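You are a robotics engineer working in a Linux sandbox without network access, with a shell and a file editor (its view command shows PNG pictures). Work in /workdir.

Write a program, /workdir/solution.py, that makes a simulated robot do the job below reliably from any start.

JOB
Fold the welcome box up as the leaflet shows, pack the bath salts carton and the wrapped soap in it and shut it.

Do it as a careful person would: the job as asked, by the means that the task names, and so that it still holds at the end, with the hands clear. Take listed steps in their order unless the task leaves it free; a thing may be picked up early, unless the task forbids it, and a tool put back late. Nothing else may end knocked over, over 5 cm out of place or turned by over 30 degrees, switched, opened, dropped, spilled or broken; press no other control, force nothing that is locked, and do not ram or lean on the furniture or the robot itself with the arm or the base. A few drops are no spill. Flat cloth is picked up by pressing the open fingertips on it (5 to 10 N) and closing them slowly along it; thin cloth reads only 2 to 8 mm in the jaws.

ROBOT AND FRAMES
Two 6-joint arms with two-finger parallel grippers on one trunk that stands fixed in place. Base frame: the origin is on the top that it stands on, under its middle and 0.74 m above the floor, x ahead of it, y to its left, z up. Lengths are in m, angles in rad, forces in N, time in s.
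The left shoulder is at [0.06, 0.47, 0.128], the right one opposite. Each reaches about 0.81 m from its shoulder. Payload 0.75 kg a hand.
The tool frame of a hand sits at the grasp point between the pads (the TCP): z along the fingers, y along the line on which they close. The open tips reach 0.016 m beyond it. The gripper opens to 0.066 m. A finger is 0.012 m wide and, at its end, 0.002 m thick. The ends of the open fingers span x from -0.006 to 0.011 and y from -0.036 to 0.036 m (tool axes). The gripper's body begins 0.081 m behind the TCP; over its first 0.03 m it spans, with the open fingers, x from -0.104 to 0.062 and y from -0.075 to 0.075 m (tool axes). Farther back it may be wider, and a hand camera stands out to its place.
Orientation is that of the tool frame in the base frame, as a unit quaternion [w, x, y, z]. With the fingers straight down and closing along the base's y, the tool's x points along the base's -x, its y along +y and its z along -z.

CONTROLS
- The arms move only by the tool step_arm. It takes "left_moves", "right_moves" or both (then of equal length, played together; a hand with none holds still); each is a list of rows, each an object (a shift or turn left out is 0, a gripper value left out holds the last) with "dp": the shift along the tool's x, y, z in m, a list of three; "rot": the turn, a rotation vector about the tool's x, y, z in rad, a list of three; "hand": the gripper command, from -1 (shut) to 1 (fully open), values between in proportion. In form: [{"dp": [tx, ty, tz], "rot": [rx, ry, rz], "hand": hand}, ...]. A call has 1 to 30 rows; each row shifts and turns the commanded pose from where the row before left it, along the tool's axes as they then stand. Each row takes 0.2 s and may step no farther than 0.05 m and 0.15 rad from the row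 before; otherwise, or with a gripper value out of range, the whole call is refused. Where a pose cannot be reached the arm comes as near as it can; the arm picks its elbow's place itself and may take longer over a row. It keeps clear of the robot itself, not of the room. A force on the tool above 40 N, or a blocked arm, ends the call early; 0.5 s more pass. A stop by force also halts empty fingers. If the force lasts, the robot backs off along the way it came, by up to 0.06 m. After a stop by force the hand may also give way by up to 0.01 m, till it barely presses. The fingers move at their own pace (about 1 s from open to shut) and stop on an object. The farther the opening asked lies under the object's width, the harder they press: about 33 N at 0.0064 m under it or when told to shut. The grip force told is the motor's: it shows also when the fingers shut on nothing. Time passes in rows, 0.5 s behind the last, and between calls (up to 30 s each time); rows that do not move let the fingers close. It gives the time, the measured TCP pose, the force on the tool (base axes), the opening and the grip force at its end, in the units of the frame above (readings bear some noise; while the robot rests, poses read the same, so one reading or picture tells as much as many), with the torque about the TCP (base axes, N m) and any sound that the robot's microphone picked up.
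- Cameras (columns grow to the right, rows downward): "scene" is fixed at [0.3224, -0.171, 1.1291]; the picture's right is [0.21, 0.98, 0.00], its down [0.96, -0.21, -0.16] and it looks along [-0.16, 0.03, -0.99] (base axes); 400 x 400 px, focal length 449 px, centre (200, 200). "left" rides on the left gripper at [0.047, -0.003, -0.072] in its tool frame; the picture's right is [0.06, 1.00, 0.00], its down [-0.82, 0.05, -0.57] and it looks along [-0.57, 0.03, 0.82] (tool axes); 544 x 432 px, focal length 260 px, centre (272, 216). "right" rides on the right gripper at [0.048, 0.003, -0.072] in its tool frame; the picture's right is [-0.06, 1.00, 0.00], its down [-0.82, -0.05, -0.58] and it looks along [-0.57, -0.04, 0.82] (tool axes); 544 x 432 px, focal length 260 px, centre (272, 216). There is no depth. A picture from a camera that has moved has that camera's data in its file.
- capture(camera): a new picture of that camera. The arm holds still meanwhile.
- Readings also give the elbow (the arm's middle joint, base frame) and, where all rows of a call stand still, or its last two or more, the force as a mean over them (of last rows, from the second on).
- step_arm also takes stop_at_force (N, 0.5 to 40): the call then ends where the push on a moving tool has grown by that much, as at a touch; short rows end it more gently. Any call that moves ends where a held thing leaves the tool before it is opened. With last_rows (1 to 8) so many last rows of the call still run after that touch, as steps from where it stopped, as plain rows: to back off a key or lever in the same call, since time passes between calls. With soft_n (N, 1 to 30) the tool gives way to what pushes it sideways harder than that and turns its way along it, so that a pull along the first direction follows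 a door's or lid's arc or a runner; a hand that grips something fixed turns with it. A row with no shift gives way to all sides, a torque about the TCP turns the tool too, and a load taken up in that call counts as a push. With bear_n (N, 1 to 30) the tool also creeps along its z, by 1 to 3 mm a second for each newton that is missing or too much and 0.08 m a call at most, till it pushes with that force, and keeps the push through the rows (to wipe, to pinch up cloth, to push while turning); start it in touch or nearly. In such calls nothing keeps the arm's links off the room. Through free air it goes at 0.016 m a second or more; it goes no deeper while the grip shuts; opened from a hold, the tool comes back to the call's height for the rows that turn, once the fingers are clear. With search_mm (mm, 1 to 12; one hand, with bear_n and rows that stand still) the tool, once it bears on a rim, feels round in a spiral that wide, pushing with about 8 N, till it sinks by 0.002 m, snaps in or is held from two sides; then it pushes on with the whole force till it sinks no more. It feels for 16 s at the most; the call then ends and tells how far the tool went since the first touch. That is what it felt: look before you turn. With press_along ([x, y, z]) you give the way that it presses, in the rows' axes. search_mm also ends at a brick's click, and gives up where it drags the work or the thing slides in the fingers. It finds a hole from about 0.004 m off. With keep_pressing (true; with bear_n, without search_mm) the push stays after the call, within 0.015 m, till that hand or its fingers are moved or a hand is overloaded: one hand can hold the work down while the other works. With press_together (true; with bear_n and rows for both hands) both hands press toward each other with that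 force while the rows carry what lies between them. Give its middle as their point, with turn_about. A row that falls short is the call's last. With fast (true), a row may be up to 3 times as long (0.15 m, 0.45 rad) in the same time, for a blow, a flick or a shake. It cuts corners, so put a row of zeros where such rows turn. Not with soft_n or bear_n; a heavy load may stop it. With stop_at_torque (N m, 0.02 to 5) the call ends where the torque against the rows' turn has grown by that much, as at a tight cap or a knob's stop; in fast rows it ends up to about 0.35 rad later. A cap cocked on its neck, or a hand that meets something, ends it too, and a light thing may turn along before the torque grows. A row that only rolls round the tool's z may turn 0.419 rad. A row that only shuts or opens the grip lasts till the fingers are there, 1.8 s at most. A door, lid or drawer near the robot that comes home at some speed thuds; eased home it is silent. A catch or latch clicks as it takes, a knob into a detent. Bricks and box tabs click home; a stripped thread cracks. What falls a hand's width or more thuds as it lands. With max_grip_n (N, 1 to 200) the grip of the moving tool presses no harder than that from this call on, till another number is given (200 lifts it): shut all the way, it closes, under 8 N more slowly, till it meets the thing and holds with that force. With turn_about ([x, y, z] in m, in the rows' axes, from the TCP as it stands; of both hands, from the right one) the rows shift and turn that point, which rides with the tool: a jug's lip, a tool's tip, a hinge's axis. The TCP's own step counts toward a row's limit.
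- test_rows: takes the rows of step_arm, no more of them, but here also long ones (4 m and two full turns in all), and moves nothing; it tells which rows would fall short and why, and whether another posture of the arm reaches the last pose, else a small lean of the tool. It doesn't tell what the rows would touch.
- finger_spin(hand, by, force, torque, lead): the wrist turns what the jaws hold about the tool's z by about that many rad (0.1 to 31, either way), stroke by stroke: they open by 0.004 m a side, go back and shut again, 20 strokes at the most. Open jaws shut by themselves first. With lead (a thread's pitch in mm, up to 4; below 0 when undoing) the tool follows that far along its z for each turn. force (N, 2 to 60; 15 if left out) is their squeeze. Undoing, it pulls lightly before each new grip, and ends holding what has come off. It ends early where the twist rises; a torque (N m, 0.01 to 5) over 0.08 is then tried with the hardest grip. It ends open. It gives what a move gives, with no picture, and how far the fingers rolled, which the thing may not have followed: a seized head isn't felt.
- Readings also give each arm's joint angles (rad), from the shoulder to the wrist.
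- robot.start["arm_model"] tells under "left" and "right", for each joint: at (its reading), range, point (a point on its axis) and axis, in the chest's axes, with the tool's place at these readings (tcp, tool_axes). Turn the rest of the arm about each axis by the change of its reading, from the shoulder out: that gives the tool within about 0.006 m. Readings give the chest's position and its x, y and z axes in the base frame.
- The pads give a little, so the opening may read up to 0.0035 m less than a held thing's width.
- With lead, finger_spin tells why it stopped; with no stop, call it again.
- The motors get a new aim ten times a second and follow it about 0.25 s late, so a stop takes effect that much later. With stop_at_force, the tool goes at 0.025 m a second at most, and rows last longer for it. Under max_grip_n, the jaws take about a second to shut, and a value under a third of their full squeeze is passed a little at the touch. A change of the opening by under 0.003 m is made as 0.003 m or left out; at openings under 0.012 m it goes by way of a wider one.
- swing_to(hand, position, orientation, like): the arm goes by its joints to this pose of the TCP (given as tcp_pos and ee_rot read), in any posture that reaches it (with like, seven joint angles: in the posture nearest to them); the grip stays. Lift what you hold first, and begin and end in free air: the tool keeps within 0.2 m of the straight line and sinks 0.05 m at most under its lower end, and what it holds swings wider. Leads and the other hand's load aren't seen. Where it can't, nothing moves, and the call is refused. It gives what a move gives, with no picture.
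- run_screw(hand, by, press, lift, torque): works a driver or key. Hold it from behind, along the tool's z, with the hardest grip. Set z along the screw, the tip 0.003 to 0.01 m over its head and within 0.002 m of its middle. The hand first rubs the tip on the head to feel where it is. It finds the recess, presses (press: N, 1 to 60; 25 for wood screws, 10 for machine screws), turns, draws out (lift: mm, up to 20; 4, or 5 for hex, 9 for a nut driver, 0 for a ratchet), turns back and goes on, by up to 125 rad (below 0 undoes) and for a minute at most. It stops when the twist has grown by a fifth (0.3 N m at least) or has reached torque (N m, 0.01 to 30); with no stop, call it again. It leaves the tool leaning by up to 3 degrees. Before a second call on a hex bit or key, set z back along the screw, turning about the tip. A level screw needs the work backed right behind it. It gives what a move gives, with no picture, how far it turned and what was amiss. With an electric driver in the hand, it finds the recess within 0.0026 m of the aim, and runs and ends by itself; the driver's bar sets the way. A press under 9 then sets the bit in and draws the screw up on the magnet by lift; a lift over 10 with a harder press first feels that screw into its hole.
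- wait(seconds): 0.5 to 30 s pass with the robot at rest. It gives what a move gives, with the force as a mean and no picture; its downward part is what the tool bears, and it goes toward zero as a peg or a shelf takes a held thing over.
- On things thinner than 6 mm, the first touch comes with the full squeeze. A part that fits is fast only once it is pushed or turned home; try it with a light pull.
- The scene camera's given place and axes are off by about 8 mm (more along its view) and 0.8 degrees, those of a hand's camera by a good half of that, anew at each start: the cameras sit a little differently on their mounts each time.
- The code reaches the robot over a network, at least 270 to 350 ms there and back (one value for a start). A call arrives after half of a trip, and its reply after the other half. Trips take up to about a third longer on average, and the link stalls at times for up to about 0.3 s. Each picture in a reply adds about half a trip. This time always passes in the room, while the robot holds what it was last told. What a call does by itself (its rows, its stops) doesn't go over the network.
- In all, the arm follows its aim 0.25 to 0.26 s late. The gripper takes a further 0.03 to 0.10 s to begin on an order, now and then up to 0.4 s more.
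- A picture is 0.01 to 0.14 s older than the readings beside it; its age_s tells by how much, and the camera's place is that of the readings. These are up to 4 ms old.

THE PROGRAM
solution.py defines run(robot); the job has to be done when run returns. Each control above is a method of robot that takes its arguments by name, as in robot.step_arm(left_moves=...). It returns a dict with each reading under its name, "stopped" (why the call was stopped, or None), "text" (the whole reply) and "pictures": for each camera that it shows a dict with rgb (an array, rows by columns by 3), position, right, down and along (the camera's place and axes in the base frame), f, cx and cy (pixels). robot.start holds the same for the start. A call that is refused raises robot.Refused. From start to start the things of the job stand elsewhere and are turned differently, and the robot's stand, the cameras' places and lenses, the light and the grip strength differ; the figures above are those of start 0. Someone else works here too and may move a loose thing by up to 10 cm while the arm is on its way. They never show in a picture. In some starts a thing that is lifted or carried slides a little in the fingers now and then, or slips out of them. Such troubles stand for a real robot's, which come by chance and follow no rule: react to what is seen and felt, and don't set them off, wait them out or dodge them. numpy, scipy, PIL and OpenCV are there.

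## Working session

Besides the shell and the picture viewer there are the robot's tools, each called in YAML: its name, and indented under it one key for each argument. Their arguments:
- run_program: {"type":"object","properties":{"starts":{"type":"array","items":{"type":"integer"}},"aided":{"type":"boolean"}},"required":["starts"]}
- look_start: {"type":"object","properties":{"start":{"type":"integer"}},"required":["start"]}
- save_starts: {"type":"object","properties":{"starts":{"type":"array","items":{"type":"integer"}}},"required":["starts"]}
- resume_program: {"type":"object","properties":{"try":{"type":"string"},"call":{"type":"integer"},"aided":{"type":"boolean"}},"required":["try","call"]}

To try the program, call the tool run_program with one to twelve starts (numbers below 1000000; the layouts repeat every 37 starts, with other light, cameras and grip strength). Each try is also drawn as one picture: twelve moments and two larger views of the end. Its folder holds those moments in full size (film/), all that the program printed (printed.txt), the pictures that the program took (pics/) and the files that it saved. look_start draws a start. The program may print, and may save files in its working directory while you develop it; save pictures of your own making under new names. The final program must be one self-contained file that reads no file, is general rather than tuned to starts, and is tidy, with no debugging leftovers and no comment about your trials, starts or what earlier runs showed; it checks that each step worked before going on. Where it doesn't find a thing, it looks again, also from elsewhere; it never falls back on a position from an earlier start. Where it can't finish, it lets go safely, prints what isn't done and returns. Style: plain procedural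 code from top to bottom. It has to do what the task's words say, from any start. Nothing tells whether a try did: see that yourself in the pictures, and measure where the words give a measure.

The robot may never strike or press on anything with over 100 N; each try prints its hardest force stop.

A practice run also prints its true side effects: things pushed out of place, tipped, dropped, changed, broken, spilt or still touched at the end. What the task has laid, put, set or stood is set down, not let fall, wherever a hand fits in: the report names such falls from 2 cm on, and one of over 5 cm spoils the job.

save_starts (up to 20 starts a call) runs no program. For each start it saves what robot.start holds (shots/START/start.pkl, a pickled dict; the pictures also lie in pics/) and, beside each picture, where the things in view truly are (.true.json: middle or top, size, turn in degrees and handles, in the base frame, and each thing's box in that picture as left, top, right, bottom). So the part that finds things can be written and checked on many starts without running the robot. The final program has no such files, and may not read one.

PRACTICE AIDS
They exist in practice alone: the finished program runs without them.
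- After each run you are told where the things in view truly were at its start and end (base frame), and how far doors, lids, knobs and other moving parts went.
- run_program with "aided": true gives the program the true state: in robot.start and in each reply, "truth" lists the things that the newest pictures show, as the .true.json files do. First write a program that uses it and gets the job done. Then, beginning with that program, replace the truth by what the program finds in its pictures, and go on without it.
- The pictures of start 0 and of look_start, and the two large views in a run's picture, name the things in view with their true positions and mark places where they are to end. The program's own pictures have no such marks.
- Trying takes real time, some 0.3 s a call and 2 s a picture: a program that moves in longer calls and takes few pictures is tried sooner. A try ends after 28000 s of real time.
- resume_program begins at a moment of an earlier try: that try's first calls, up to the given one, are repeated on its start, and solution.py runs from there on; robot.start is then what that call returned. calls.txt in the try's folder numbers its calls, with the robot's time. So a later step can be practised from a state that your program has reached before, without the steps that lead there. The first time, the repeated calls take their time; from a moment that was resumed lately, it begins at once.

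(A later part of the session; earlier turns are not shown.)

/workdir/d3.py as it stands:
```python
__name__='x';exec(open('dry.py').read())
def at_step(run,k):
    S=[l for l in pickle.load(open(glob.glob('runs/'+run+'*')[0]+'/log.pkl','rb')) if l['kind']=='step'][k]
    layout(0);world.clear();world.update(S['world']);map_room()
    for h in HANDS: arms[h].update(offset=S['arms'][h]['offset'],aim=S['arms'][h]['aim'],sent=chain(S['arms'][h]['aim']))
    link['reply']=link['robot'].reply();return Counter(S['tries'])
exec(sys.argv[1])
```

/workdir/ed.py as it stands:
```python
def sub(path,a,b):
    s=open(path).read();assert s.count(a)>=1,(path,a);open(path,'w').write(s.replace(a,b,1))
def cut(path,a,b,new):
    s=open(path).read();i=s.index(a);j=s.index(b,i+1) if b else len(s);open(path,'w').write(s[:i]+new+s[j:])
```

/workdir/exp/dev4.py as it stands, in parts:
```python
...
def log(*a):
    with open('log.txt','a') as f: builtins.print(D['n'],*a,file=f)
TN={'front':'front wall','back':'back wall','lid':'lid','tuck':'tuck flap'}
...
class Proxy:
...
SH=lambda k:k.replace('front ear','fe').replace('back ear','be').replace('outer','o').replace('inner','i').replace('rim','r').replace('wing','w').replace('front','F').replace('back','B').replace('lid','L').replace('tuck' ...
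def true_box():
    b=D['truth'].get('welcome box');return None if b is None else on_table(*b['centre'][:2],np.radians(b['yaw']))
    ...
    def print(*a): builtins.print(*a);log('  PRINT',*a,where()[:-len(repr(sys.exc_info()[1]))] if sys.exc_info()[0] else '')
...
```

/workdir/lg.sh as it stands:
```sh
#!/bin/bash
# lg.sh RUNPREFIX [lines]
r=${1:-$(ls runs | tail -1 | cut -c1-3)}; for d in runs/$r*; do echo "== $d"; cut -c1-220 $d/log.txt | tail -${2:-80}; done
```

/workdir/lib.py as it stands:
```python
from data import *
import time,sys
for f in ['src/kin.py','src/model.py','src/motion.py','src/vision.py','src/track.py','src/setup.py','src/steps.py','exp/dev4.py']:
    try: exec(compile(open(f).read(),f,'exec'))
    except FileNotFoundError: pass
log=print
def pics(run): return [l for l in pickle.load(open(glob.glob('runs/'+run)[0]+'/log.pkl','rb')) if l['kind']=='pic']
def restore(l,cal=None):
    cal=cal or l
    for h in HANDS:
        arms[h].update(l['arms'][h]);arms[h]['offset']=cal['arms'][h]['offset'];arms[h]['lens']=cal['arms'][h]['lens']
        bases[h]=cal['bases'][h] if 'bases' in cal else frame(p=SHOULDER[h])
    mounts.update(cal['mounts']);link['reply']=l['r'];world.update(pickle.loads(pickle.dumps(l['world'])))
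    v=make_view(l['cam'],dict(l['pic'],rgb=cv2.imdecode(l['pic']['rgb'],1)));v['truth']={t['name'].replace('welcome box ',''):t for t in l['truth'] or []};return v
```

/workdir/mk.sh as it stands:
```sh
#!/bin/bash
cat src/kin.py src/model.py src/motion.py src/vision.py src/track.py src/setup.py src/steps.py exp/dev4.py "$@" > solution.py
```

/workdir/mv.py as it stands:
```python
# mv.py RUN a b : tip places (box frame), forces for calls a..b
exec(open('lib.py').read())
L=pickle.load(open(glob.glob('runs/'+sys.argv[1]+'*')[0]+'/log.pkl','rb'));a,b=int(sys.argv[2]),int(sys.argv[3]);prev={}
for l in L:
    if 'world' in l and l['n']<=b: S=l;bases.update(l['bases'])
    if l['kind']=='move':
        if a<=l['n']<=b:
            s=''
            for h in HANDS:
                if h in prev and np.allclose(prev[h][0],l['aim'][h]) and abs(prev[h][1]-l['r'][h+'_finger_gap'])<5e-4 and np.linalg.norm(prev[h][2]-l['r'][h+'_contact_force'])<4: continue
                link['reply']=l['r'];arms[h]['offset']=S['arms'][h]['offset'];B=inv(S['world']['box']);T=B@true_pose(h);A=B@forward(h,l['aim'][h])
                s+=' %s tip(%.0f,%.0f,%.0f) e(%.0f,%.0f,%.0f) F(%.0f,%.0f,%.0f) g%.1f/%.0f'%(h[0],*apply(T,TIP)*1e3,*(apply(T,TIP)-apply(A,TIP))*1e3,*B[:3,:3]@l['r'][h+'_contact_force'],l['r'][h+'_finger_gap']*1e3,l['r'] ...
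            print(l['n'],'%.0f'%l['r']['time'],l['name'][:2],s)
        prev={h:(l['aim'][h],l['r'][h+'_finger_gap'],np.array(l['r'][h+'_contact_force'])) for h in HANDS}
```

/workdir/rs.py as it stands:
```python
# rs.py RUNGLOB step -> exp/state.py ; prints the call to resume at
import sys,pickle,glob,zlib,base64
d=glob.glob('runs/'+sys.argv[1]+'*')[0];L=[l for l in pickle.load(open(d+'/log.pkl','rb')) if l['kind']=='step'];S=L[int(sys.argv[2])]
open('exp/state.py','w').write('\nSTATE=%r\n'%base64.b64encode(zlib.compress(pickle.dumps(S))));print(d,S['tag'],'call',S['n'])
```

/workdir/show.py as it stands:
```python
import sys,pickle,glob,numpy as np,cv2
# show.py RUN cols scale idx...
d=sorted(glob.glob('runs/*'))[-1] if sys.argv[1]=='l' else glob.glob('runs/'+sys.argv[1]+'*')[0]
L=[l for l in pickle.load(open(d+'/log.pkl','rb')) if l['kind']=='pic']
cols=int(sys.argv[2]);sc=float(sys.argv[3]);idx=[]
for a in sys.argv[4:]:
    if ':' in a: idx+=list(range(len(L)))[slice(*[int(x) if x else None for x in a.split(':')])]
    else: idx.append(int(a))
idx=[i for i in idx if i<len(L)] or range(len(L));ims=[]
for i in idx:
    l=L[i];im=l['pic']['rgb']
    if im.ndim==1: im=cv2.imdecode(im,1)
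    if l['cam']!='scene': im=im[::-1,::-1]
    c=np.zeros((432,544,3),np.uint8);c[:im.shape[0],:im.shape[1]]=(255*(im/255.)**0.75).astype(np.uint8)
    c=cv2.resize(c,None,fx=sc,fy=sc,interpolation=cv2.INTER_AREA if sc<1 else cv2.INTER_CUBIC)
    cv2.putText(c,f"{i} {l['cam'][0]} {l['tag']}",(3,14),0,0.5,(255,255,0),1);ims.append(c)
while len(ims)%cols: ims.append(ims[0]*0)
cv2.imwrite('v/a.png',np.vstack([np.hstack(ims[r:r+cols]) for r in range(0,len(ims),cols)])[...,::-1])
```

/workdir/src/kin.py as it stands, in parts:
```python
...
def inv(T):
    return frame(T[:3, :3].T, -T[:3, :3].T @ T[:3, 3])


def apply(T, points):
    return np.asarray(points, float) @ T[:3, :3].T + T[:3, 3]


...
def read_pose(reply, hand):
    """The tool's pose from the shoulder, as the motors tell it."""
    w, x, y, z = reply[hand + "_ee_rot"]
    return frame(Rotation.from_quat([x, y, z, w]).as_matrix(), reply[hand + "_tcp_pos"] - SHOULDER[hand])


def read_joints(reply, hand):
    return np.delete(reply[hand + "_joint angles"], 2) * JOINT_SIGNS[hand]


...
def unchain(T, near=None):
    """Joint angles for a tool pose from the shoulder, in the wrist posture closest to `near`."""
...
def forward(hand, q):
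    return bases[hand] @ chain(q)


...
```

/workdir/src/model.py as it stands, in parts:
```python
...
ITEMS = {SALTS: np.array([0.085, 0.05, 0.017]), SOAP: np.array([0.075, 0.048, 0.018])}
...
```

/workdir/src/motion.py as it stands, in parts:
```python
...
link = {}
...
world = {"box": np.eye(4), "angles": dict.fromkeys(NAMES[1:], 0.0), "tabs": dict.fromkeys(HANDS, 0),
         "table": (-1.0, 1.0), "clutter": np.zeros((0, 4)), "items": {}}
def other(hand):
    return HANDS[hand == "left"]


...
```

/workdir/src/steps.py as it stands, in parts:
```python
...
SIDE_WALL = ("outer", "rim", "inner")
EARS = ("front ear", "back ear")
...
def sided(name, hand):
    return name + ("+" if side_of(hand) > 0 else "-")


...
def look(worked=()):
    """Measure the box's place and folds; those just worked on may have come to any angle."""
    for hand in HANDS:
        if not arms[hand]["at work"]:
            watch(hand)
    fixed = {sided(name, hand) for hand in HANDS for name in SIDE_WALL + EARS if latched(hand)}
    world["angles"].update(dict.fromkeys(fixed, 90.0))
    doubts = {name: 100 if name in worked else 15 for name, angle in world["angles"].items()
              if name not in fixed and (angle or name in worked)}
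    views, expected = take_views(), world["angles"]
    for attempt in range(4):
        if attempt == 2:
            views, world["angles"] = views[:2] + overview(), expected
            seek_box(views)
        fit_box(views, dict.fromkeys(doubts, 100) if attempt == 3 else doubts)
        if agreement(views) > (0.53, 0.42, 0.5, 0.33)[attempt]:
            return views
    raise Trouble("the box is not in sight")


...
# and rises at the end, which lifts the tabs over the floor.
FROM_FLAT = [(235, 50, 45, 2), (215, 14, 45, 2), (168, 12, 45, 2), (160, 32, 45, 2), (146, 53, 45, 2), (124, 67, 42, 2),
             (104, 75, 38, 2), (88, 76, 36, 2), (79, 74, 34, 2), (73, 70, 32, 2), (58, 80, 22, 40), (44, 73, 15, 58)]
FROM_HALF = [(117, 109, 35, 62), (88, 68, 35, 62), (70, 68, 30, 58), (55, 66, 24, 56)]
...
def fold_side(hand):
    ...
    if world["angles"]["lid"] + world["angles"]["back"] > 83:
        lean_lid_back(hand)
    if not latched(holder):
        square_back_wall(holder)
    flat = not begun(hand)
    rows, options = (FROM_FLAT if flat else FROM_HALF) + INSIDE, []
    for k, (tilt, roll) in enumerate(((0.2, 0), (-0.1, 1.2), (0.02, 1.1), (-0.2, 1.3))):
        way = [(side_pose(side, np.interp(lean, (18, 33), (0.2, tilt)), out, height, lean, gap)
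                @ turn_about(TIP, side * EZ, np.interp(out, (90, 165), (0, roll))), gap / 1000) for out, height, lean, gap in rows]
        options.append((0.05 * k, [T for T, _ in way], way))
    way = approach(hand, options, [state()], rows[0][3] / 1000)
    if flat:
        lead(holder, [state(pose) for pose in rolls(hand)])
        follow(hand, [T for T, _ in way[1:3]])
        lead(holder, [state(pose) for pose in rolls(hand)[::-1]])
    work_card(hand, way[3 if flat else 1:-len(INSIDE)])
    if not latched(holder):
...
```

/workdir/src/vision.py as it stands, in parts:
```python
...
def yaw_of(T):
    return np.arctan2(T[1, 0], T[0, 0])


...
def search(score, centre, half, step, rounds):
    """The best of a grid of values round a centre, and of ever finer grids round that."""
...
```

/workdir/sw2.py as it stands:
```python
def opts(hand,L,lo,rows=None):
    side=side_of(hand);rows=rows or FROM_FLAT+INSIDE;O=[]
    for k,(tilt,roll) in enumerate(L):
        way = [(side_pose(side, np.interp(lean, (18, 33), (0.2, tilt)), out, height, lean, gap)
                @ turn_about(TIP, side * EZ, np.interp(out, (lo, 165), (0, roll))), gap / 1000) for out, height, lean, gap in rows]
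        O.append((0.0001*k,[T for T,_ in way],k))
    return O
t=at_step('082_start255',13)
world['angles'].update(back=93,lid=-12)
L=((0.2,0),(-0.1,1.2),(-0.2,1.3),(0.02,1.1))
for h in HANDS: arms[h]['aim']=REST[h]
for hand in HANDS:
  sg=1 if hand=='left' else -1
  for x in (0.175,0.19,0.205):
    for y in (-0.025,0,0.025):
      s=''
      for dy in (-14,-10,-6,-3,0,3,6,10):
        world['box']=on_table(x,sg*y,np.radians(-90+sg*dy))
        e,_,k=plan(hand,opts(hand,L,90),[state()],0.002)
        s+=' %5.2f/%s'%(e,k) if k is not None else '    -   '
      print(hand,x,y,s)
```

```bash
cd /workdir && cat exp/h6.py && python3 mv.py 083_start262 420 470 | cut -c1-150
```

```text
def peek(tag):
    hand=world['locking'];keys=[sided(n,hand) for n in SIDE_WALL+EARS]+['front','back']
    n=D['n'];link['robot'].capture(camera=hand)
    if tag in ('row1','row7'): link['robot'].capture(camera=other(hand))
    B=true_box();E=inv(world['box'])@D['OFF']@B
    log('   ',tag,*['%s=%.0f'%(SH(k),D['truth'][TN[k]]['now']) for k in keys if TN[k] in D['truth'] and D['truth'][TN[k]]['n']>n],'gap',*['%.1f/%.0f'%(felt_gap(h)*1000,link['reply'][h+'_grasp_force']) for h in HANDS],'box(%.0f,%.0f,%.0f)'%(*E[:2,3]*1000,np.degrees(yaw_of(E))),'p%d'%D['pics'])
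_wc=work_card;_pc=press_till_click
def work_card(hand,way):
    for k,w in enumerate(way):
        _wc(hand,[w])
        if not all(map(latched,HANDS)):
            if len(way)==8 and k in (1,7): peek('row%d'%k)
            if len(way)==9 and k==6: peek('crack')
def press_till_click(hand,most):
    if not latched(hand): peek('slid');_pc(hand,most)
    peek('pressed')
STOP=lambda s,tries:tries[s[0]]>=(12 if "up" in s[0] else 4) or all(map(latched,HANDS))
420 750 sw  l tip(-147,-84,214) e(0,1,-1) F(3,-1,0) g65.8/0
424 755 st  r tip(83,27,30) e(-0,7,6) F(2,3,21) g1.0/28
425 756 st  l tip(-150,-86,212) e(-3,-1,-3) F(1,0,0) g2.8/0
426 758 sw  l tip(-188,-68,126) e(-0,-0,-0) F(0,-0,2) g2.8/0
427 760 sw  l tip(-211,-47,78) e(-0,-1,-1) F(1,1,2) g2.8/0
428 762 sw  l tip(-237,2,49) e(1,-0,-0) F(-0,0,1) g2.8/0
429 764 st  r tip(90,24,26) e(0,4,2) F(-5,2,7) g0.8/28
430 766 st  l tip(-173,-2,11) e(-2,-1,-0) F(-3,-1,1) g2.7/0
431 768 st  r tip(84,22,26) e(0,2,2) F(4,0,16) g0.8/28
432 770 st  l tip(-165,1,29) e(-2,2,-2) F(-1,1,-3) g2.8/0
433 771 st  l tip(-151,-2,50) e(-2,1,-3) F(-1,1,-3) g2.7/0
434 773 st  l tip(-129,-2,65) e(-2,1,-1) F(-1,0,-1) g2.7/0
435 774 st  l tip(-108,-3,74) e(-0,1,-1) F(-3,-1,0) g2.8/0
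436 776 st  l tip(-92,-6,75) e(-1,-1,-1) F(-2,-2,0) g2.8/0
437 777 st  l tip(-82,-5,73) e(0,0,-0) F(-2,-2,-0) g2.8/0
438 778 st  l tip(-77,-6,70) e(-1,0,0) F(-3,-1,1) g2.8/0
439 780 st  l tip(-79,-6,72) e(0,-1,-1) F(-3,-0,-1) g40.0/0
440 781 st  l tip(-74,-6,65) e(1,0,-0) F(-3,-1,-1) g57.5/0
441 782 st  r tip(83,22,26) e(-0,2,1) F(-0,-0,4) g0.8/28
442 783 st  r tip(82,21,27) e(-2,0,1) F(-1,-0,-1) g0.8/28
443 785 st  l tip(-73,-6,51) e(-1,1,-0) F(-2,0,1) g57.5/0
444 786 st  l tip(-70,-5,39) e(-1,1,-0) F(-3,-1,0) g54.6/0
445 787 st  l tip(-70,-6,29) e(-1,0,1) F(-4,-1,1) g45.8/0
446 788 st  l tip(-76,-5,21) e(-0,1,1) F(-2,-0,-0) g32.8/0
447 790 st  l tip(-82,-5,17) e(-0,1,1) F(-2,-0,0) g22.7/0
448 791 st  l tip(-84,-5,17) e(0,0,-0) F(4,1,-2) g15.7/0
449 793 st  l tip(-86,-6,20) e(-1,-1,-0) F(4,0,-1) g9.4/0
450 794 st  l tip(-86,-7,21) e(-0,-2,-1) F(4,-0,-1) g4.3/0
451 796 st  r tip(81,21,29) e(-3,0,3) F(-2,-1,-2) g31.9/0
452 797 st  r tip(84,-19,62) e(1,1,-1) F(1,0,-2) g31.9/0
453 800 st  l tip(-86,-6,6) e(-0,-0,-2) F(0,0,1) g4.3/0
454 801 st 
455 802 st 
456 803 st  l tip(-90,-5,2) e(-4,-0,-6) F(2,-0,8) g4.3/0
457 804 st  l tip(-90,-5,2) e(-4,-0,-6) F(3,2,13) g4.3/0
458 805 st  l tip(-90,-5,2) e(-0,0,0) F(0,-1,10) g4.3/0
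459 807 st  l tip(-90,-3,2) e(-1,2,1) F(1,1,3) g65.5/0
460 808 st  l tip(-90,-9,22) e(-0,-0,0) F(0,0,-2) g65.5/0
461 810 st  l tip(-90,-20,75) e(-0,0,-0) F(-0,-1,-3) g65.5/0
462 812 sw  l tip(-115,-49,152) e(-1,-1,-2) F(3,0,0) g65.5/0
463 814 sw  l tip(-154,-74,214) e(-0,-0,-1) F(3,0,0) g65.5/0
464 815 st  r tip(82,-20,67) e(-1,-1,4) F(-1,-0,-2) g65.9/0
465 816 sw  r tip(131,-13,111) e(-0,-0,-0) F(-4,-1,-1) g65.9/0
466 818 sw  r tip(139,-46,187) e(-0,-0,-1) F(1,-0,-2) g65.9/0
467 820 sw  r tip(160,-89,285) e(-1,-1,-0) F(0,-0,-3) g65.9/0
468 821 sw  r tip(141,-89,215) e(-0,-1,-0) F(1,0,1) g65.9/0
```

```bash
cd /workdir && cat > exp/h8.py <<'EOF'

def peek(tag,scene=True):
    hand=world['locking'];keys=[sided(n,hand) for n in SIDE_WALL+EARS]+['front','back']
    n=D['n'];link['robot'].capture(camera=hand);link['robot'].capture(camera=other(hand))
    B=true_box();E=inv(world['box'])@D['OFF']@B
    log('   ',tag,*['%s=%.0f'%(SH(k),D['truth'][TN[k]]['now']) for k in keys if TN[k] in D['truth'] and D['truth'][TN[k]]['n']>n],'box(%.0f,%.0f,%.0f) z%.0f'%(*E[:2,3]*1000,np.degrees(yaw_of(E)),D['truth']['welcome box']['centre'][2]*1000),'p%d'%D['pics'])
_wc=work_card;_ld=lead;_fo=follow
def lead(hand,states):
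    _ld(hand,states)
    if len(states)==4 and 'rolled' not in D and abs(states[-1][0][2,3])>0.005: D['rolled']=1;peek('rolled')
def follow(hand,poses,step=0.015):
    _fo(hand,poses,step)
    if 'rolled' in D: peek('follow')
def work_card(hand,way):
    for k,w in enumerate(way):
        _wc(hand,[w]);peek('row%d'%k)
        if k==3: raise KeyboardInterrupt
EOF
python3 rs.py 083_start262 13 && ./mk.sh exp/state.py exp/h8.py
```

```text
runs/083_start262 side wall- call 403
```

resume_program:
  try: "083_start262"
  call: 403
  aided: true

```text
start 262: the program ran to its end; ended at 780 s after 47 calls; force stops 0; side effects: hk gift right front ear is still touched; hk gift right back ear is still touched; hk gift left inner is still touched; picture: runs/084_start262/film.png
truly, at the start (base frame, m): welcome box middle [0.038, -0.194, 0.001], turned -115.0 degrees; bath salts carton middle [0.212, 0.24, 0.009], turned -174.0 degrees; welcome box inside top [0.042, -0.196, 0.002], turned -115.0 degrees; wrapped soap middle [0.324, 0.088, 0.009], turned 144.0 degrees; welcome box left inner wall middle [0.113, -0.035, 0.001], turned to 0.0 degrees (shut 90.0, open 0.0); welcome box left lid wing middle [0.234, -0.177, 0.001], turned to 0.0 degrees (shut 90.0, open 0.0); welcome box left back ear middle [0.159, -0.132, 0.001], turned to 0.0 degrees (shut 90.0, open 0.0); leaflet middle [0.499, -0.213, 0.133], turned -85.0 degrees; welcome box left wall top middle [0.1, -0.063, 0.001], turned to 0.0 degrees (shut 90.0, open 0.0); welcome box left outer wall middle [0.087, -0.091, 0.001], turned to -0.0 degrees (shut 90.0, open 0.0); welcome box tuck flap middle [0.263, -0.3, 0.001], turned to -0.0 degrees (shut 90.0, open 0.0); welcome box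 lid middle [0.19, -0.266, 0.001], turned to -0.0 degrees (shut 90.0, open 0.0); guest shampoo miniature middle [0.44, 0.25, 0.028], turned 171.0 degrees; welcome box left front ear middle [0.009, -0.061, 0.001], turned to -0.0 degrees (shut 90.0, open 0.0); welcome box back wall middle [0.115, -0.23, 0.001], turned to -0.0 degrees (shut 90.0, open 0.0); welcome box right lid wing middle [0.15, -0.356, 0.001], turned to 0.0 degrees (shut 90.0, open 0.0)
truly, at the end (base frame, m): welcome box middle [0.189, -0.003, 0.001], turned -92.0 degrees; bath salts carton middle [0.244, 0.301, 0.009], turned -174.0 degrees; welcome box inside top [0.193, -0.003, 0.002], turned -92.0 degrees; wrapped soap middle [0.358, 0.358, 0.009], turned 144.0 degrees; welcome box right back ear middle [0.216, -0.089, 0.027], turned to 88.2 degrees (shut 90.0, open 0.0); welcome box left inner wall middle [0.194, 0.109, 0.064], turned to 9.3 degrees (shut 90.0, open 0.0); welcome box right front ear middle [0.153, -0.087, 0.029], turned to 85.5 degrees (shut 90.0, open 0.0); welcome box right outer wall middle [0.185, -0.118, 0.003], turned to 3.5 degrees (shut 90.0, open 0.0); welcome box left wall top middle [0.195, 0.126, 0.039], turned to 76.4 degrees (shut 90.0, open 0.0); welcome box right wall top middle [0.183, -0.148, 0.005], turned to 0.9 degrees (shut 90.0, open 0.0); welcome box left outer wall middle [0.194, 0.105, 0.019], turned to 38.6 degrees (shut 90.0, open 0.0); welcome box left front ear middle [0.16, 0.084, 0.029], turned to 84.1 degrees (shut 90.0, open 0.0); welcome box left lid wing middle [0.252, 0.093, 0.114], turned to -0.2 degrees (shut 90.0, open 0.0); welcome box left back ear middle [0.223, 0.079, 0.027], turned to 88.4 degrees (shut 90.0, open 0.0); welcome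 box right lid wing middle [0.244, -0.104, 0.114], turned to 0.0 degrees (shut 90.0, open 0.0); welcome box back wall middle [0.244, -0.006, 0.03], turned to 91.9 degrees (shut 90.0, open 0.0)
truly, parts that move: welcome box left inner wall turns from 90 (shut) to 0 (open) degrees: 0 at the start, -0.1 to 14.4 on the way, 9.3 at the end; welcome box left lid wing turns from 90 (shut) to 0 (open) degrees: 0 at the start, -0.3 to 0.7 on the way, -0.2 at the end; welcome box left back ear turns from 90 (shut) to 0 (open) degrees: 0 at the start, 0 to 143.6 on the way, 88.4 at the end; welcome box left wall top turns from 90 (shut) to 0 (open) degrees: 0 at the start, -0.1 to 76.5 on the way, 76.4 at the end; welcome box left outer wall turns from 90 (shut) to 0 (open) degrees: -0 at the start, -0.2 to 38.6 on the way, 38.6 at the end; welcome box tuck flap turns from 90 (shut) to 0 (open) degrees: -0 at the start, -0 to -0 on the way, 0 at the end; welcome box lid turns from 90 (shut) to 0 (open) degrees: -0 at the start, -18.8 to 4.3 on the way, -6.3 at the end; welcome box left front ear turns from 90 (shut) to 0 (open) degrees: -0 at the start, -27.9 to 146.2 on the way, 84.1 at the end
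```

```bash
cd /workdir && ./lg.sh 084 && python3 show.py 084 3 0.8 3 5 7 9 11 13
```

```text
== runs/084_start262
404 #0 side wall- left t=718 cpu=1 p0
424   look 0.53 (191,0,-93) err(-1,-0,-0) F=89/89 B=88/87 L=-8/-7 fe+=81/81 be+=84/86 fe-=82/83 be-=84/82
432     rolled o-=-0 r-=1 i-=-0 F=91 B=91 box(4,-0,0) z23 p7
435     follow o-=3 r-=2 i-=2 fe-=83 F=91 B=91 box(5,-0,0) z23 p9
438     follow o-=8 r-=28 i-=14 fe-=83 be-=83 B=91 box(2,-1,0) z3 p11
441     row0 o-=9 r-=40 i-=13 fe-=83 be-=84 B=91 box(2,-1,0) z2 p13
444     row1 o-=14 r-=58 i-=12 fe-=83 be-=85 B=91 box(2,-2,0) z2 p15
447     row2 o-=23 r-=74 i-=10 fe-=83 be-=87 B=91 box(2,-2,0) z2 p17
450     row3 o-=38 r-=76 i-=9 fe-=84 be-=88 B=92 box(2,-3,1) z1 p19
450 stopped
```

View /workdir/v/a.png

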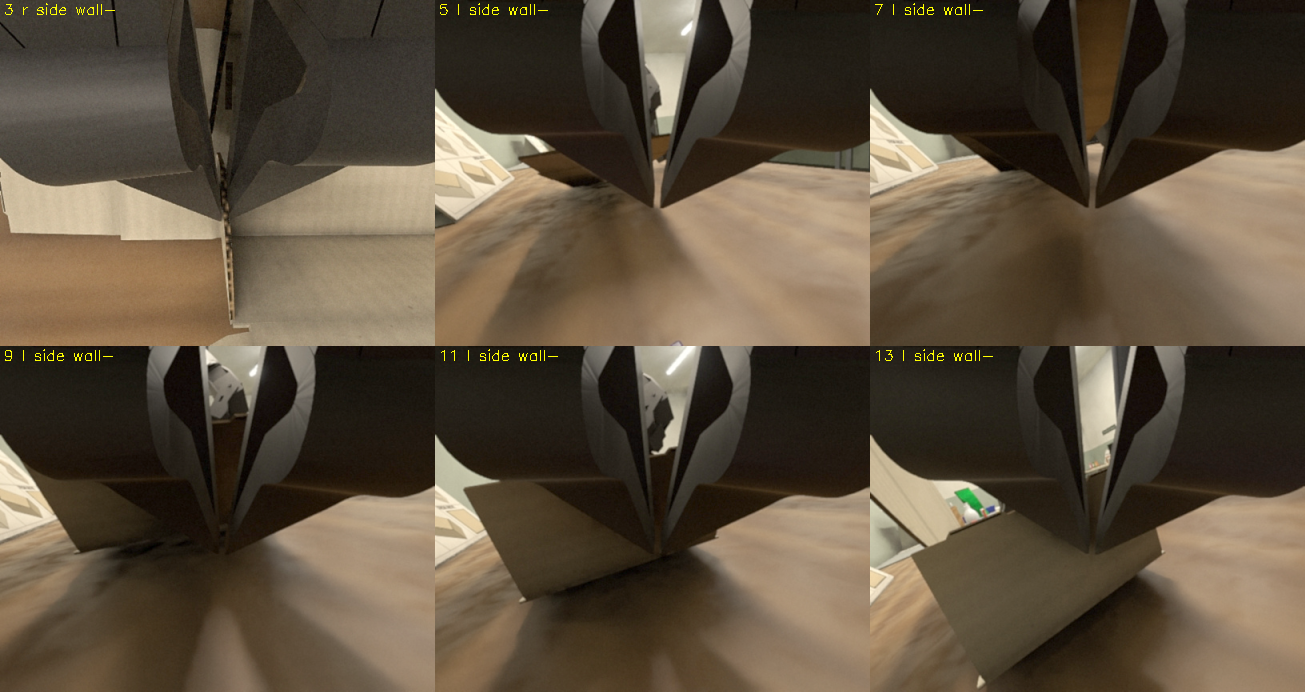

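```bash
cd /workdir && python3 - <<'EOF'
from ed import *
sub('src/steps.py',"""(168, 12, 45, 2), (160, 32, 45, 2), (146, 53, 45, 2), (124, 67, 42, 2),
             (104, 75, 38, 2),""","""(142, 12, 45, 2), (137, 31, 45, 2), (126, 49, 45, 2), (114, 63, 42, 2),
             (102, 73, 38, 2),""")
sub('src/steps.py',"np.interp(out, (90, 165), (0, roll))","np.interp(out, (90, 145), (0, roll))")
EOF
sed -i 's/(lo, 165)/(lo, 145)/; s/for hand in HANDS:$/for hand in HANDS[:1]:/' sw2.py && python3 d3.py "exec(open('sw2.py').read())"
sed -i 's/        if k==3: raise KeyboardInterrupt//; s/_wc(hand,\[w\]);peek(.row%d.%k)/_wc(hand,[w]);(len(way),k) in ((9,0),(9,2),(9,6),(8,1)) and peek("row%d"%k)/' exp/h8.py && echo 'STOP=lambda s,tries:tries[s[0]]>=3 or any(map(latched,HANDS))' >> exp/h8.py && python3 rs.py 083_start262 14 && ./mk.sh exp/state.py exp/h8.py
```

```text
left 0.175 -0.025   0.88/3  0.91/3  0.66/1  0.67/1  0.45/1  0.16/1 -0.00/2    -   
left 0.175 0   0.56/3  0.74/3  0.66/1  0.49/1  0.14/1  0.11/2    -       -   
left 0.175 0.025   0.26/3  0.57/3  0.65/1  0.26/1  0.04/2    -       -       -   
left 0.19 -0.025   0.70/3  0.96/3  0.82/3  0.66/1  0.67/1  0.38/1  0.11/2  0.07/2
left 0.19 0   0.36/3  0.83/3  0.66/1  0.66/1  0.39/1  0.11/2  0.09/2    -   
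left 0.19 0.025   0.08/3  0.59/3  0.62/1  0.54/1  0.16/1  0.08/2    -       -   
left 0.205 -0.025   0.26/3  0.80/3  0.94/3  0.75/3  0.67/1  0.60/1  0.32/1  0.11/2
left 0.205 0     -     0.44/3  0.79/3  0.66/1  0.65/1  0.31/1  0.11/2    -   
left 0.205 0.025     -     0.39/3  0.62/3  0.66/1  0.44/1  0.11/2  0.10/2    -   
runs/083_start262 side wall- call 471
```

resume_program:
  try: "083_start262"
  call: 471
  aided: true

```text
start 262: the program ran to its end; ended at 1109 s after 206 calls; force stops 0; side effects: none; picture: runs/085_start262/film.png
truly, at the start (base frame, m): welcome box middle [0.038, -0.194, 0.001], turned -115.0 degrees; bath salts carton middle [0.212, 0.24, 0.009], turned -174.0 degrees; welcome box inside top [0.042, -0.196, 0.002], turned -115.0 degrees; wrapped soap middle [0.324, 0.088, 0.009], turned 144.0 degrees; welcome box left inner wall middle [0.113, -0.035, 0.001], turned to 0.0 degrees (shut 90.0, open 0.0); welcome box left lid wing middle [0.234, -0.177, 0.001], turned to 0.0 degrees (shut 90.0, open 0.0); welcome box left back ear middle [0.159, -0.132, 0.001], turned to 0.0 degrees (shut 90.0, open 0.0); leaflet middle [0.499, -0.213, 0.133], turned -85.0 degrees; welcome box left wall top middle [0.1, -0.063, 0.001], turned to 0.0 degrees (shut 90.0, open 0.0); welcome box left outer wall middle [0.087, -0.091, 0.001], turned to -0.0 degrees (shut 90.0, open 0.0); welcome box tuck flap middle [0.263, -0.3, 0.001], turned to -0.0 degrees (shut 90.0, open 0.0); welcome box lid middle [0.19, -0.266, 0.001], turned to -0.0 degrees (shut 90.0, open 0.0); guest shampoo miniature middle [0.44, 0.25, 0.028], turned 171.0 degrees; welcome box left front ear middle [0.009, -0.061, 0.001], turned to -0.0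 degrees (shut 90.0, open 0.0); welcome box back wall middle [0.115, -0.23, 0.001], turned to -0.0 degrees (shut 90.0, open 0.0); welcome box right lid wing middle [0.15, -0.356, 0.001], turned to 0.0 degrees (shut 90.0, open 0.0)
truly, at the end (base frame, m): welcome box middle [0.191, -0.002, 0.001], turned -91.0 degrees; bath salts carton middle [0.244, 0.301, 0.009], turned -174.0 degrees; welcome box inside top [0.195, -0.002, 0.002], turned -91.0 degrees; wrapped soap middle [0.358, 0.358, 0.009], turned 144.0 degrees; welcome box right front ear middle [0.154, -0.088, 0.031], turned to 81.7 degrees (shut 90.0, open 0.0); welcome box left front ear middle [0.157, 0.084, 0.031], turned to 86.2 degrees (shut 90.0, open 0.0); welcome box left wall top middle [0.193, 0.138, 0.011], turned to 156.4 degrees (shut 90.0, open 0.0); welcome box right lid wing middle [0.296, -0.102, 0.103], turned to 0.0 degrees (shut 90.0, open 0.0); welcome box left lid wing middle [0.299, 0.096, 0.103], turned to -0.2 degrees (shut 90.0, open 0.0); welcome box left inner wall middle [0.193, 0.108, 0.007], turned to 23.0 degrees (shut 90.0, open 0.0); welcome box right back ear middle [0.233, -0.088, 0.035], turned to 85.1 degrees (shut 90.0, open 0.0); welcome box left outer wall middle [0.193, 0.112, 0.006], turned to 9.5 degrees (shut 90.0, open 0.0); welcome box left back ear middle [0.236, 0.083, 0.035], turned to 86.0 degrees (shut 90.0, open 0.0); welcome box right wall top middle [0.189, -0.147, 0.001], turned to 0.9 degrees (shut 90.0, open 0.0); welcome box right inner wall middle [0.188, -0.177, 0.003], turned to 0.9 degrees (shut 90.0, open 0.0); welcome box right outer wall middle [0.189, -0.116, 0.001], turned to 0.4 degrees (shut 90.0, open 0.0)
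truly, parts that move: welcome box left inner wall turns from 90 (shut) to 0 (open) degrees: 0 at the start, -1.8 to 24.4 on the way, 23 at the end; welcome box left lid wing turns from 90 (shut) to 0 (open) degrees: 0 at the start, -0.2 to 0 on the way, -0.2 at the end; welcome box left back ear turns from 90 (shut) to 0 (open) degrees: 0 at the start, 0 to 156.3 on the way, 86 at the end; welcome box left wall top turns from 90 (shut) to 0 (open) degrees: 0 at the start, 0 to 157.8 on the way, 156.4 at the end; welcome box left outer wall turns from 90 (shut) to 0 (open) degrees: -0 at the start, -0.2 to 77.5 on the way, 9.5 at the end; welcome box tuck flap turns from 90 (shut) to 0 (open) degrees: -0 at the start, -0 to -0 on the way, 0 at the end; welcome box lid turns from 90 (shut) to 0 (open) degrees: -0 at the start, -19.9 to 3.6 on the way, -7.6 at the end; welcome box left front ear turns from 90 (shut) to 0 (open) degrees: -0 at the start, -0 to 143.6 on the way, 86.2 at the end
```

```bash
cd /workdir && ./lg.sh 085
```

```text
== runs/085_start262
472 #0 side wall- left t=825 cpu=1 p0
492   look 0.51 (192,-18,-92) err(-0,-0,0) F=89/90 B=88/86 L=-10/-8 fe+=77/82 be+=83/88 fe-=84/83 be-=84/82 o-=-9 r-=71 i-=97
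493   FORCE right [1.6, -4.9, 23.4]
500     rolled o-=-0 r-=41 i-=-0 F=91 B=86 box(2,0,-1) z22 p7
503     follow o-=-0 r-=41 i-=-0 fe-=83 be-=82 B=87 box(2,0,-0) z22 p9
506     follow o-=10 r-=60 i-=2 fe-=83 be-=83 B=91 box(0,0,-0) z6 p11
509     row0 o-=22 r-=50 i-=1 fe-=83 be-=85 B=90 box(-1,-1,-0) z5 p13
513     row2 o-=57 r-=50 i-=1 fe-=86 be-=89 B=92 box(0,-1,-0) z1 p15
519     row6 o-=78 r-=73 i-=4 fe-=88 be-=89 B=92 box(0,-1,-0) z1 p17
525     follow o-=52 r-=96 i-=8 fe-=85 be-=87 B=90 box(-3,-2,-1) z1 p19
526   FORCE left [-4.2, 11.1, 16.4]
527   FORCE left [-5.6, 18.0, 30.1]
529     row1 o-=58 r-=112 i-=-2 fe-=126 be-=135 F=87 B=90 box(2,0,-0) z1 p21
540     follow o-=26 r-=157 i-=18 fe-=132 be-=123 F=75 B=72 box(-2,-5,-0) z1 p23
563   look 0.51 (174,39,-80) err(-1,-0,-0) F=72 B=68 fe+=83 fe-=98/98 o-=8/13 r-=80/157 i-=92/21
563 #1 box between the arms t=945 cpu=19 p29
570     follow o-=13 r-=157 i-=21 fe-=98 be-=86 F=72 B=67 box(1,0,0) z1 p33
574     follow o-=12 r-=156 i-=22 fe-=96 be-=86 F=71 B=68 box(40,10,-11) z2 p35
583   look 0.50 (190,2,-90) err(-0,-1,1) o-=8/12 r-=80/156 i-=92/22
583 #2 front square left t=981 cpu=23 p38
600     follow o-=12 r-=156 i-=22 fe-=94 be-=86 F=71 box(0,1,-1) z1 p42
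604     follow o-=4 r-=157 i-=23 fe-=90 be-=86 F=87 box(0,1,-1) z2 p44
615   look 0.53 (190,-1,-90) err(0,-1,1) F=83 fe-=90/91 o-=5/11 r-=78/156 i-=93/23
615 #3 front square right t=1024 cpu=27 p47
630     follow o-=-0 r-=156 i-=24 fe-=85 be-=86 F=82 B=68 box(-0,1,-1) z1 p51
634     follow o-=0 r-=156 i-=24 fe-=85 be-=86 F=87 B=68 box(-0,2,-1) z1 p53
647   look 0.50 (189,2,-90) err(-0,-1,1) F=84 fe-=86/86 o-=2/8 r-=92/156 i-=93/23
647 #4 front square left t=1067 cpu=30 p56
663     follow o-=10 r-=156 i-=23 fe-=86 be-=86 F=82 box(-1,2,-1) z1 p60
667     follow o-=2 r-=157 i-=23 fe-=85 be-=86 F=87 box(-1,2,-1) z1 p62
677   look 0.51 (189,-0,-90) err(-0,-1,0) F=83 o-=4/10 r-=92/156 i-=93/23
677 #5 front square right t=1107 cpu=34 p65
677 stopped
```

```bash
cd /workdir && python3 - <<'EOF'
from ed import *
sub('src/steps.py',"(58, 80, 22, 40), (44, 73, 15, 58)]","(59, 79, 20, 40), (54, 76, 21, 66), (47, 69, 22, 62)]")
EOF
sed -i "s/    if 'rolled' in D: peek('follow')/    if D.get('rolled')==1 and hand!=world['locking']: peek('down');D['rolled']=2/; s/(9,0),(9,2),(9,6),(8,1)/(10,0),(10,2),(10,6),(10,8),(8,1)/; s/tries\[s\[0\]\]>=3 or/D.get('rolled') or/" exp/h8.py && ./mk.sh exp/state.py exp/h8.py
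```

```text
(no output)
```

resume_program:
  try: "083_start262"
  call: 471
  aided: true

```text
start 262: the program ran to its end; ended at 919 s after 70 calls; force stops 1, the hardest at 40 N; side effects: none; picture: runs/086_start262/film.png
truly, at the start (base frame, m): welcome box middle [0.038, -0.194, 0.001], turned -115.0 degrees; bath salts carton middle [0.212, 0.24, 0.009], turned -174.0 degrees; welcome box inside top [0.042, -0.196, 0.002], turned -115.0 degrees; wrapped soap middle [0.324, 0.088, 0.009], turned 144.0 degrees; welcome box left inner wall middle [0.113, -0.035, 0.001], turned to 0.0 degrees (shut 90.0, open 0.0); welcome box left lid wing middle [0.234, -0.177, 0.001], turned to 0.0 degrees (shut 90.0, open 0.0); welcome box left back ear middle [0.159, -0.132, 0.001], turned to 0.0 degrees (shut 90.0, open 0.0); leaflet middle [0.499, -0.213, 0.133], turned -85.0 degrees; welcome box left wall top middle [0.1, -0.063, 0.001], turned to 0.0 degrees (shut 90.0, open 0.0); welcome box left outer wall middle [0.087, -0.091, 0.001], turned to -0.0 degrees (shut 90.0, open 0.0); welcome box tuck flap middle [0.263, -0.3, 0.001], turned to -0.0 degrees (shut 90.0, open 0.0); welcome box lid middle [0.19, -0.266, 0.001], turned to -0.0 degrees (shut 90.0, open 0.0); guest shampoo miniature middle [0.44, 0.25, 0.028], turned 171.0 degrees; welcome box left front ear middle [0.009, -0.061, 0.001], turned to -0.0 degrees (shut 90.0, open 0.0); welcome box back wall middle [0.115, -0.23, 0.001], turned to -0.0 degrees (shut 90.0, open 0.0); welcome box right lid wing middle [0.15, -0.356, 0.001], turned to 0.0 degrees (shut 90.0, open 0.0)
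truly, at the end (base frame, m): welcome box middle [0.195, -0.03, 0.001], turned -91.0 degrees; bath salts carton middle [0.244, 0.301, 0.009], turned -174.0 degrees; welcome box inside top [0.199, -0.03, 0.002], turned -91.0 degrees; wrapped soap middle [0.358, 0.358, 0.009], turned 144.0 degrees; welcome box left inner wall middle [0.197, 0.088, 0.067], turned to 1.5 degrees (shut 90.0, open 0.0); welcome box left wall top middle [0.197, 0.099, 0.039], turned to 71.2 degrees (shut 90.0, open 0.0); welcome box right front ear middle [0.161, -0.116, 0.029], turned to 82.2 degrees (shut 90.0, open 0.0); welcome box left front ear middle [0.163, 0.057, 0.029], turned to 83.0 degrees (shut 90.0, open 0.0); welcome box right lid wing middle [0.286, -0.13, 0.109], turned to 0.0 degrees (shut 90.0, open 0.0); welcome box left lid wing middle [0.289, 0.068, 0.108], turned to -0.2 degrees (shut 90.0, open 0.0); welcome box left outer wall middle [0.197, 0.078, 0.019], turned to 39.1 degrees (shut 90.0, open 0.0); welcome box right back ear middle [0.233, -0.115, 0.033], turned to 85.8 degrees (shut 90.0, open 0.0); welcome box right wall top middle [0.194, -0.175, 0.004], turned to 0.7 degrees (shut 90.0, open 0.0); welcome box right inner wall middle [0.193, -0.205, 0.006], turned to 0.7 degrees (shut 90.0, open 0.0); welcome box left back ear middle [0.235, 0.056, 0.033], turned to 83.8 degrees (shut 90.0, open 0.0); welcome box right outer wall middle [0.194, -0.144, 0.002], turned to 2.9 degrees (shut 90.0, open 0.0)
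truly, parts that move: welcome box left inner wall turns from 90 (shut) to 0 (open) degrees: 0 at the start, -8.6 to 7.4 on the way, 1.5 at the end; welcome box left lid wing turns from 90 (shut) to 0 (open) degrees: 0 at the start, -0.2 to 0 on the way, -0.2 at the end; welcome box left back ear turns from 90 (shut) to 0 (open) degrees: 0 at the start, 0 to 144.1 on the way, 83.8 at the end; welcome box left wall top turns from 90 (shut) to 0 (open) degrees: 0 at the start, 0 to 123 on the way, 71.2 at the end; welcome box left outer wall turns from 90 (shut) to 0 (open) degrees: -0 at the start, -0.1 to 77.3 on the way, 39.1 at the end; welcome box tuck flap turns from 90 (shut) to 0 (open) degrees: -0 at the start, -0 to -0 on the way, 0 at the end; welcome box lid turns from 90 (shut) to 0 (open) degrees: -0 at the start, -21.9 to -0 on the way, -8.4 at the end; welcome box left front ear turns from 90 (shut) to 0 (open) degrees: -0 at the start, -0 to 134.8 on the way, 83 at the end
side wall-: stopped in row 2 (left hand): the force on the tool passed its limit at 40 N (the readings are from after the stop); the commanded pose is now the measured one
```

```bash
cd /workdir && ./lg.sh 086; python3 rs.py 083_start262 13 && ./mk.sh exp/state.py exp/h8.py
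```

```text
== runs/086_start262
472 #0 side wall- left t=825 cpu=1 p0
492   look 0.51 (191,-19,-91) err(0,-0,1) F=90/90 B=89/87 L=-11/-9 fe+=81/81 be+=87/88 fe-=82/83 be-=82/82 o-=-13 r-=71 i-=96
493   FORCE right [3.0, -2.0, 22.9]
500     rolled o-=-0 r-=41 i-=-0 F=90 B=85 box(2,2,-2) z22 p7
504     down o-=13 r-=57 i-=2 fe-=83 be-=83 B=91 box(-1,1,-2) z5 p9
507     row0 o-=24 r-=48 i-=1 fe-=83 be-=85 B=90 box(-1,1,-1) z5 p11
511     row2 o-=59 r-=49 i-=1 fe-=86 be-=89 B=92 box(-1,0,-1) z2 p13
517     row6 o-=77 r-=73 i-=5 fe-=88 be-=89 B=92 box(-1,0,-1) z1 p15
521     row8 o-=36 r-=93 i-=7 fe-=83 be-=89 B=92 box(-1,0,-1) z1 p17
522   FORCE left [-3.3, 10.8, 10.9]
525   FORCE left [-2.6, 11.8, 11.9]
526   FORCE left [-7.0, 21.1, 26.2]
528     row1 o-=46 r-=123 i-=-9 fe-=116 be-=126 F=87 B=90 box(9,6,1) z1 p19
529   ! ['stopped in row 2 (left hand): the force on the tool passed its limit at 40 N (the readings']
529   PRINT side wall-: stopped in row 2 (left hand): the force on the tool passed its limit at 40 N (the readings are from after the stop); the commanded pose is now the measured one do_job fold_side work_card work_card
541   look 0.46 (194,-29,-90) err(0,-1,1) B=75 o-=37/39 r-=95/71 i-=122/2
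541 #1 box between the arms t=917 cpu=9 p22
541 stopped
runs/083_start262 side wall- call 403
```

resume_program:
  try: "083_start262"
  call: 403
  aided: true

```text
start 262: the program ran to its end; ended at 827 s after 82 calls; force stops 0; side effects: none; picture: runs/087_start262/film.png
truly, at the start (base frame, m): welcome box middle [0.038, -0.194, 0.001], turned -115.0 degrees; bath salts carton middle [0.212, 0.24, 0.009], turned -174.0 degrees; welcome box inside top [0.042, -0.196, 0.002], turned -115.0 degrees; wrapped soap middle [0.324, 0.088, 0.009], turned 144.0 degrees; welcome box left inner wall middle [0.113, -0.035, 0.001], turned to 0.0 degrees (shut 90.0, open 0.0); welcome box left lid wing middle [0.234, -0.177, 0.001], turned to 0.0 degrees (shut 90.0, open 0.0); welcome box left back ear middle [0.159, -0.132, 0.001], turned to 0.0 degrees (shut 90.0, open 0.0); leaflet middle [0.499, -0.213, 0.133], turned -85.0 degrees; welcome box left wall top middle [0.1, -0.063, 0.001], turned to 0.0 degrees (shut 90.0, open 0.0); welcome box left outer wall middle [0.087, -0.091, 0.001], turned to -0.0 degrees (shut 90.0, open 0.0); welcome box tuck flap middle [0.263, -0.3, 0.001], turned to -0.0 degrees (shut 90.0, open 0.0); welcome box lid middle [0.19, -0.266, 0.001], turned to -0.0 degrees (shut 90.0, open 0.0); guest shampoo miniature middle [0.44, 0.25, 0.028], turned 171.0 degrees; welcome box left front ear middle [0.009, -0.061, 0.001], turned to -0.0 degrees (shut 90.0, open 0.0); welcome box back wall middle [0.115, -0.23, 0.001], turned to -0.0 degrees (shut 90.0, open 0.0); welcome box right lid wing middle [0.15, -0.356, 0.001], turned to 0.0 degrees (shut 90.0, open 0.0)
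truly, at the end (base frame, m): welcome box middle [0.192, -0.005, 0.001], turned -94.0 degrees; bath salts carton middle [0.244, 0.301, 0.009], turned -174.0 degrees; welcome box inside top [0.196, -0.005, 0.002], turned -94.0 degrees; wrapped soap middle [0.358, 0.358, 0.009], turned 144.0 degrees; welcome box right lid wing middle [0.248, -0.108, 0.114], turned to 0.0 degrees (shut 90.0, open 0.0); welcome box left lid wing middle [0.262, 0.089, 0.114], turned to -1.3 degrees (shut 90.0, open 0.0); welcome box left wall top middle [0.198, 0.078, 0.058], turned to 88.8 degrees (shut 90.0, open 0.0); welcome box right front ear middle [0.153, -0.089, 0.029], turned to 81.8 degrees (shut 90.0, open 0.0); welcome box left front ear middle [0.166, 0.081, 0.029], turned to 89.5 degrees (shut 90.0, open 0.0); welcome box tuck flap middle [0.263, -0.01, 0.192], turned to 0.0 degrees (shut 90.0, open 0.0); welcome box left outer wall middle [0.199, 0.081, 0.03], turned to 89.5 degrees (shut 90.0, open 0.0); welcome box left inner wall middle [0.198, 0.076, 0.03], turned to 91.7 degrees (shut 90.0, open 0.0); welcome box lid middle [0.255, -0.01, 0.113], turned to -4.9 degrees (shut 90.0, open 0.0); welcome box right back ear middle [0.218, -0.093, 0.028], turned to 85.4 degrees (shut 90.0, open 0.0); welcome box right wall top middle [0.182, -0.15, 0.002], turned to 0.9 degrees (shut 90.0, open 0.0); welcome box right inner wall middle [0.18, -0.18, 0.004], turned to 0.7 degrees (shut 90.0, open 0.0)
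truly, parts that move: welcome box left inner wall turns from 90 (shut) to 0 (open) degrees: 0 at the start, 0 to 106.8 on the way, 91.7 at the end; welcome box left lid wing turns from 90 (shut) to 0 (open) degrees: 0 at the start, -4.1 to 0 on the way, -1.3 at the end; welcome box left back ear turns from 90 (shut) to 0 (open) degrees: 0 at the start, 0 to 90 on the way, 89.5 at the end; welcome box left wall top turns from 90 (shut) to 0 (open) degrees: 0 at the start, 0 to 103.6 on the way, 88.8 at the end; welcome box left outer wall turns from 90 (shut) to 0 (open) degrees: -0 at the start, -0 to 90.4 on the way, 89.5 at the end; welcome box tuck flap turns from 90 (shut) to 0 (open) degrees: -0 at the start, -0 to -0 on the way, 0 at the end; welcome box lid turns from 90 (shut) to 0 (open) degrees: -0 at the start, -17.3 to 3.6 on the way, -4.9 at the end; welcome box left front ear turns from 90 (shut) to 0 (open) degrees: -0 at the start, -0 to 90.1 on the way, 89.5 at the end
```

```bash
cd /workdir && ./lg.sh 087
```

```text
== runs/087_start262
404 #0 side wall- left t=718 cpu=1 p0
424   look 0.53 (191,-1,-93) err(-0,-1,0) F=89/90 B=88/86 L=-7/-5 fe+=80/81 be+=85/86 fe-=83/83 be-=83/82
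432     rolled o-=-0 r-=1 i-=-0 F=90 B=91 box(3,-0,-0) z22 p7
436     down o-=20 r-=34 i-=13 fe-=83 be-=84 B=90 box(1,-0,-0) z3 p9
439     row0 o-=35 r-=27 i-=8 fe-=84 be-=88 B=92 box(1,-0,-0) z2 p11
443     row2 o-=64 r-=18 i-=2 fe-=87 be-=89 box(1,-0,-0) z1 p13
449     row6 o-=90 r-=33 i-=12 fe-=90 be-=90 box(1,-0,-0) z1 p15
453     row8 o-=90 r-=47 i-=14 fe-=90 be-=90 B=92 box(1,-0,-0) z1 p17
460     row1 o-=90 r-=88 i-=17 fe-=90 be-=90 F=86 box(-3,-3,-1) z1 p19
465   ! ['stopped in row 1 (left hand): the held thing left the tool; the commanded pose is now the ']
470   ! ['heard: click, click']
485   look 0.52 (190,-3,-93) err(-0,-1,0) fe-=90/90 be-=90 o-=90/90 r-=90/89 i-=90/92
485 #1 side wall+ right t=825 cpu=6 p22
485 stopped
```

```bash
cd /workdir; cat > st7.py <<'EOF'
exec(open('lib.py').read())
import re
for d in sorted(glob.glob('runs/08[0-9]*')+glob.glob('runs/07[0-9]*')+glob.glob('runs/09*')+glob.glob('runs/1*')):
    try: t=open(d+'/log.txt').read()
    except: continue
    ns=[int(m) for m in re.findall(r'(\d+)   PRINT .*held thing left.* put ',t)]
    if not ns: continue
    try: L=pickle.load(open(d+'/log.pkl','rb'))
    except: continue
    for n in ns:
        l=[l for l in L if l['kind']=='move' and l['n']==n][0];h=re.search(r'%d   PRINT .*\((\w+) hand'%n,t).group(1)
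        nxt=[x for x in L if x['kind']=='pic' and x['n']>n][:3];B=nxt[0]['world']['box']
        q=unchain(read_pose(l['r'],h),read_joints(l['r'],h))+nxt[0]['arms'][h]['offset']
        p=apply(inv(B),forward(h,q)[:3,3])
        tr={t_['name'][0]:(apply(inv(B),t_['centre'])*1000).round() for x in nxt for t_ in x['truth'] if t_['name'] in ITEMS}
        print(d[5:],n,h,(p*1000).round(),tr)
EOF
python3 st7.py
```

```text
074_start179 602 left [-290.   38.   53.] {'b': array([-30.,   4.,  11.]), 'w': array([-313.,   53.,    9.])}
079_start206 517 left [-237.  125.  101.] {'b': array([-28.,   1.,  11.]), 'w': array([-238.,  140.,    9.])}
081_start229 72 right [-259.  186.   34.] {'b': array([-259.,  180.,    9.]), 'w': array([-142.,  240.,    9.])}
082_start229 499 right [-289.  -26.   83.] {'b': array([-280.,    3.,    9.]), 'w': array([-207.,  246.,    9.])}
082_start235 523 right [-228.  269.   97.] {'b': array([-29.,   6.,  11.]), 'w': array([-227.,  277.,    9.])}
082_start243 558 left [-243.  106.  102.] {'b': array([-30.,   0.,  11.]), 'w': array([-241.,  115.,    9.])}
083_start261 558 left [-217.  136.   99.] {'b': array([-218.,  140.,    9.]), 'w': array([-320.,   60.,    9.])}
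083_start277 590 left [-209.  -44.   58.] {'b': array([-211.,  -80.,    9.]), 'w': array([-241.,  130.,    9.])}
083_start277 625 left [-208.  -36.   59.] {'b': array([-212.,  -64.,    9.]), 'w': array([-242.,  130.,    9.])}
```

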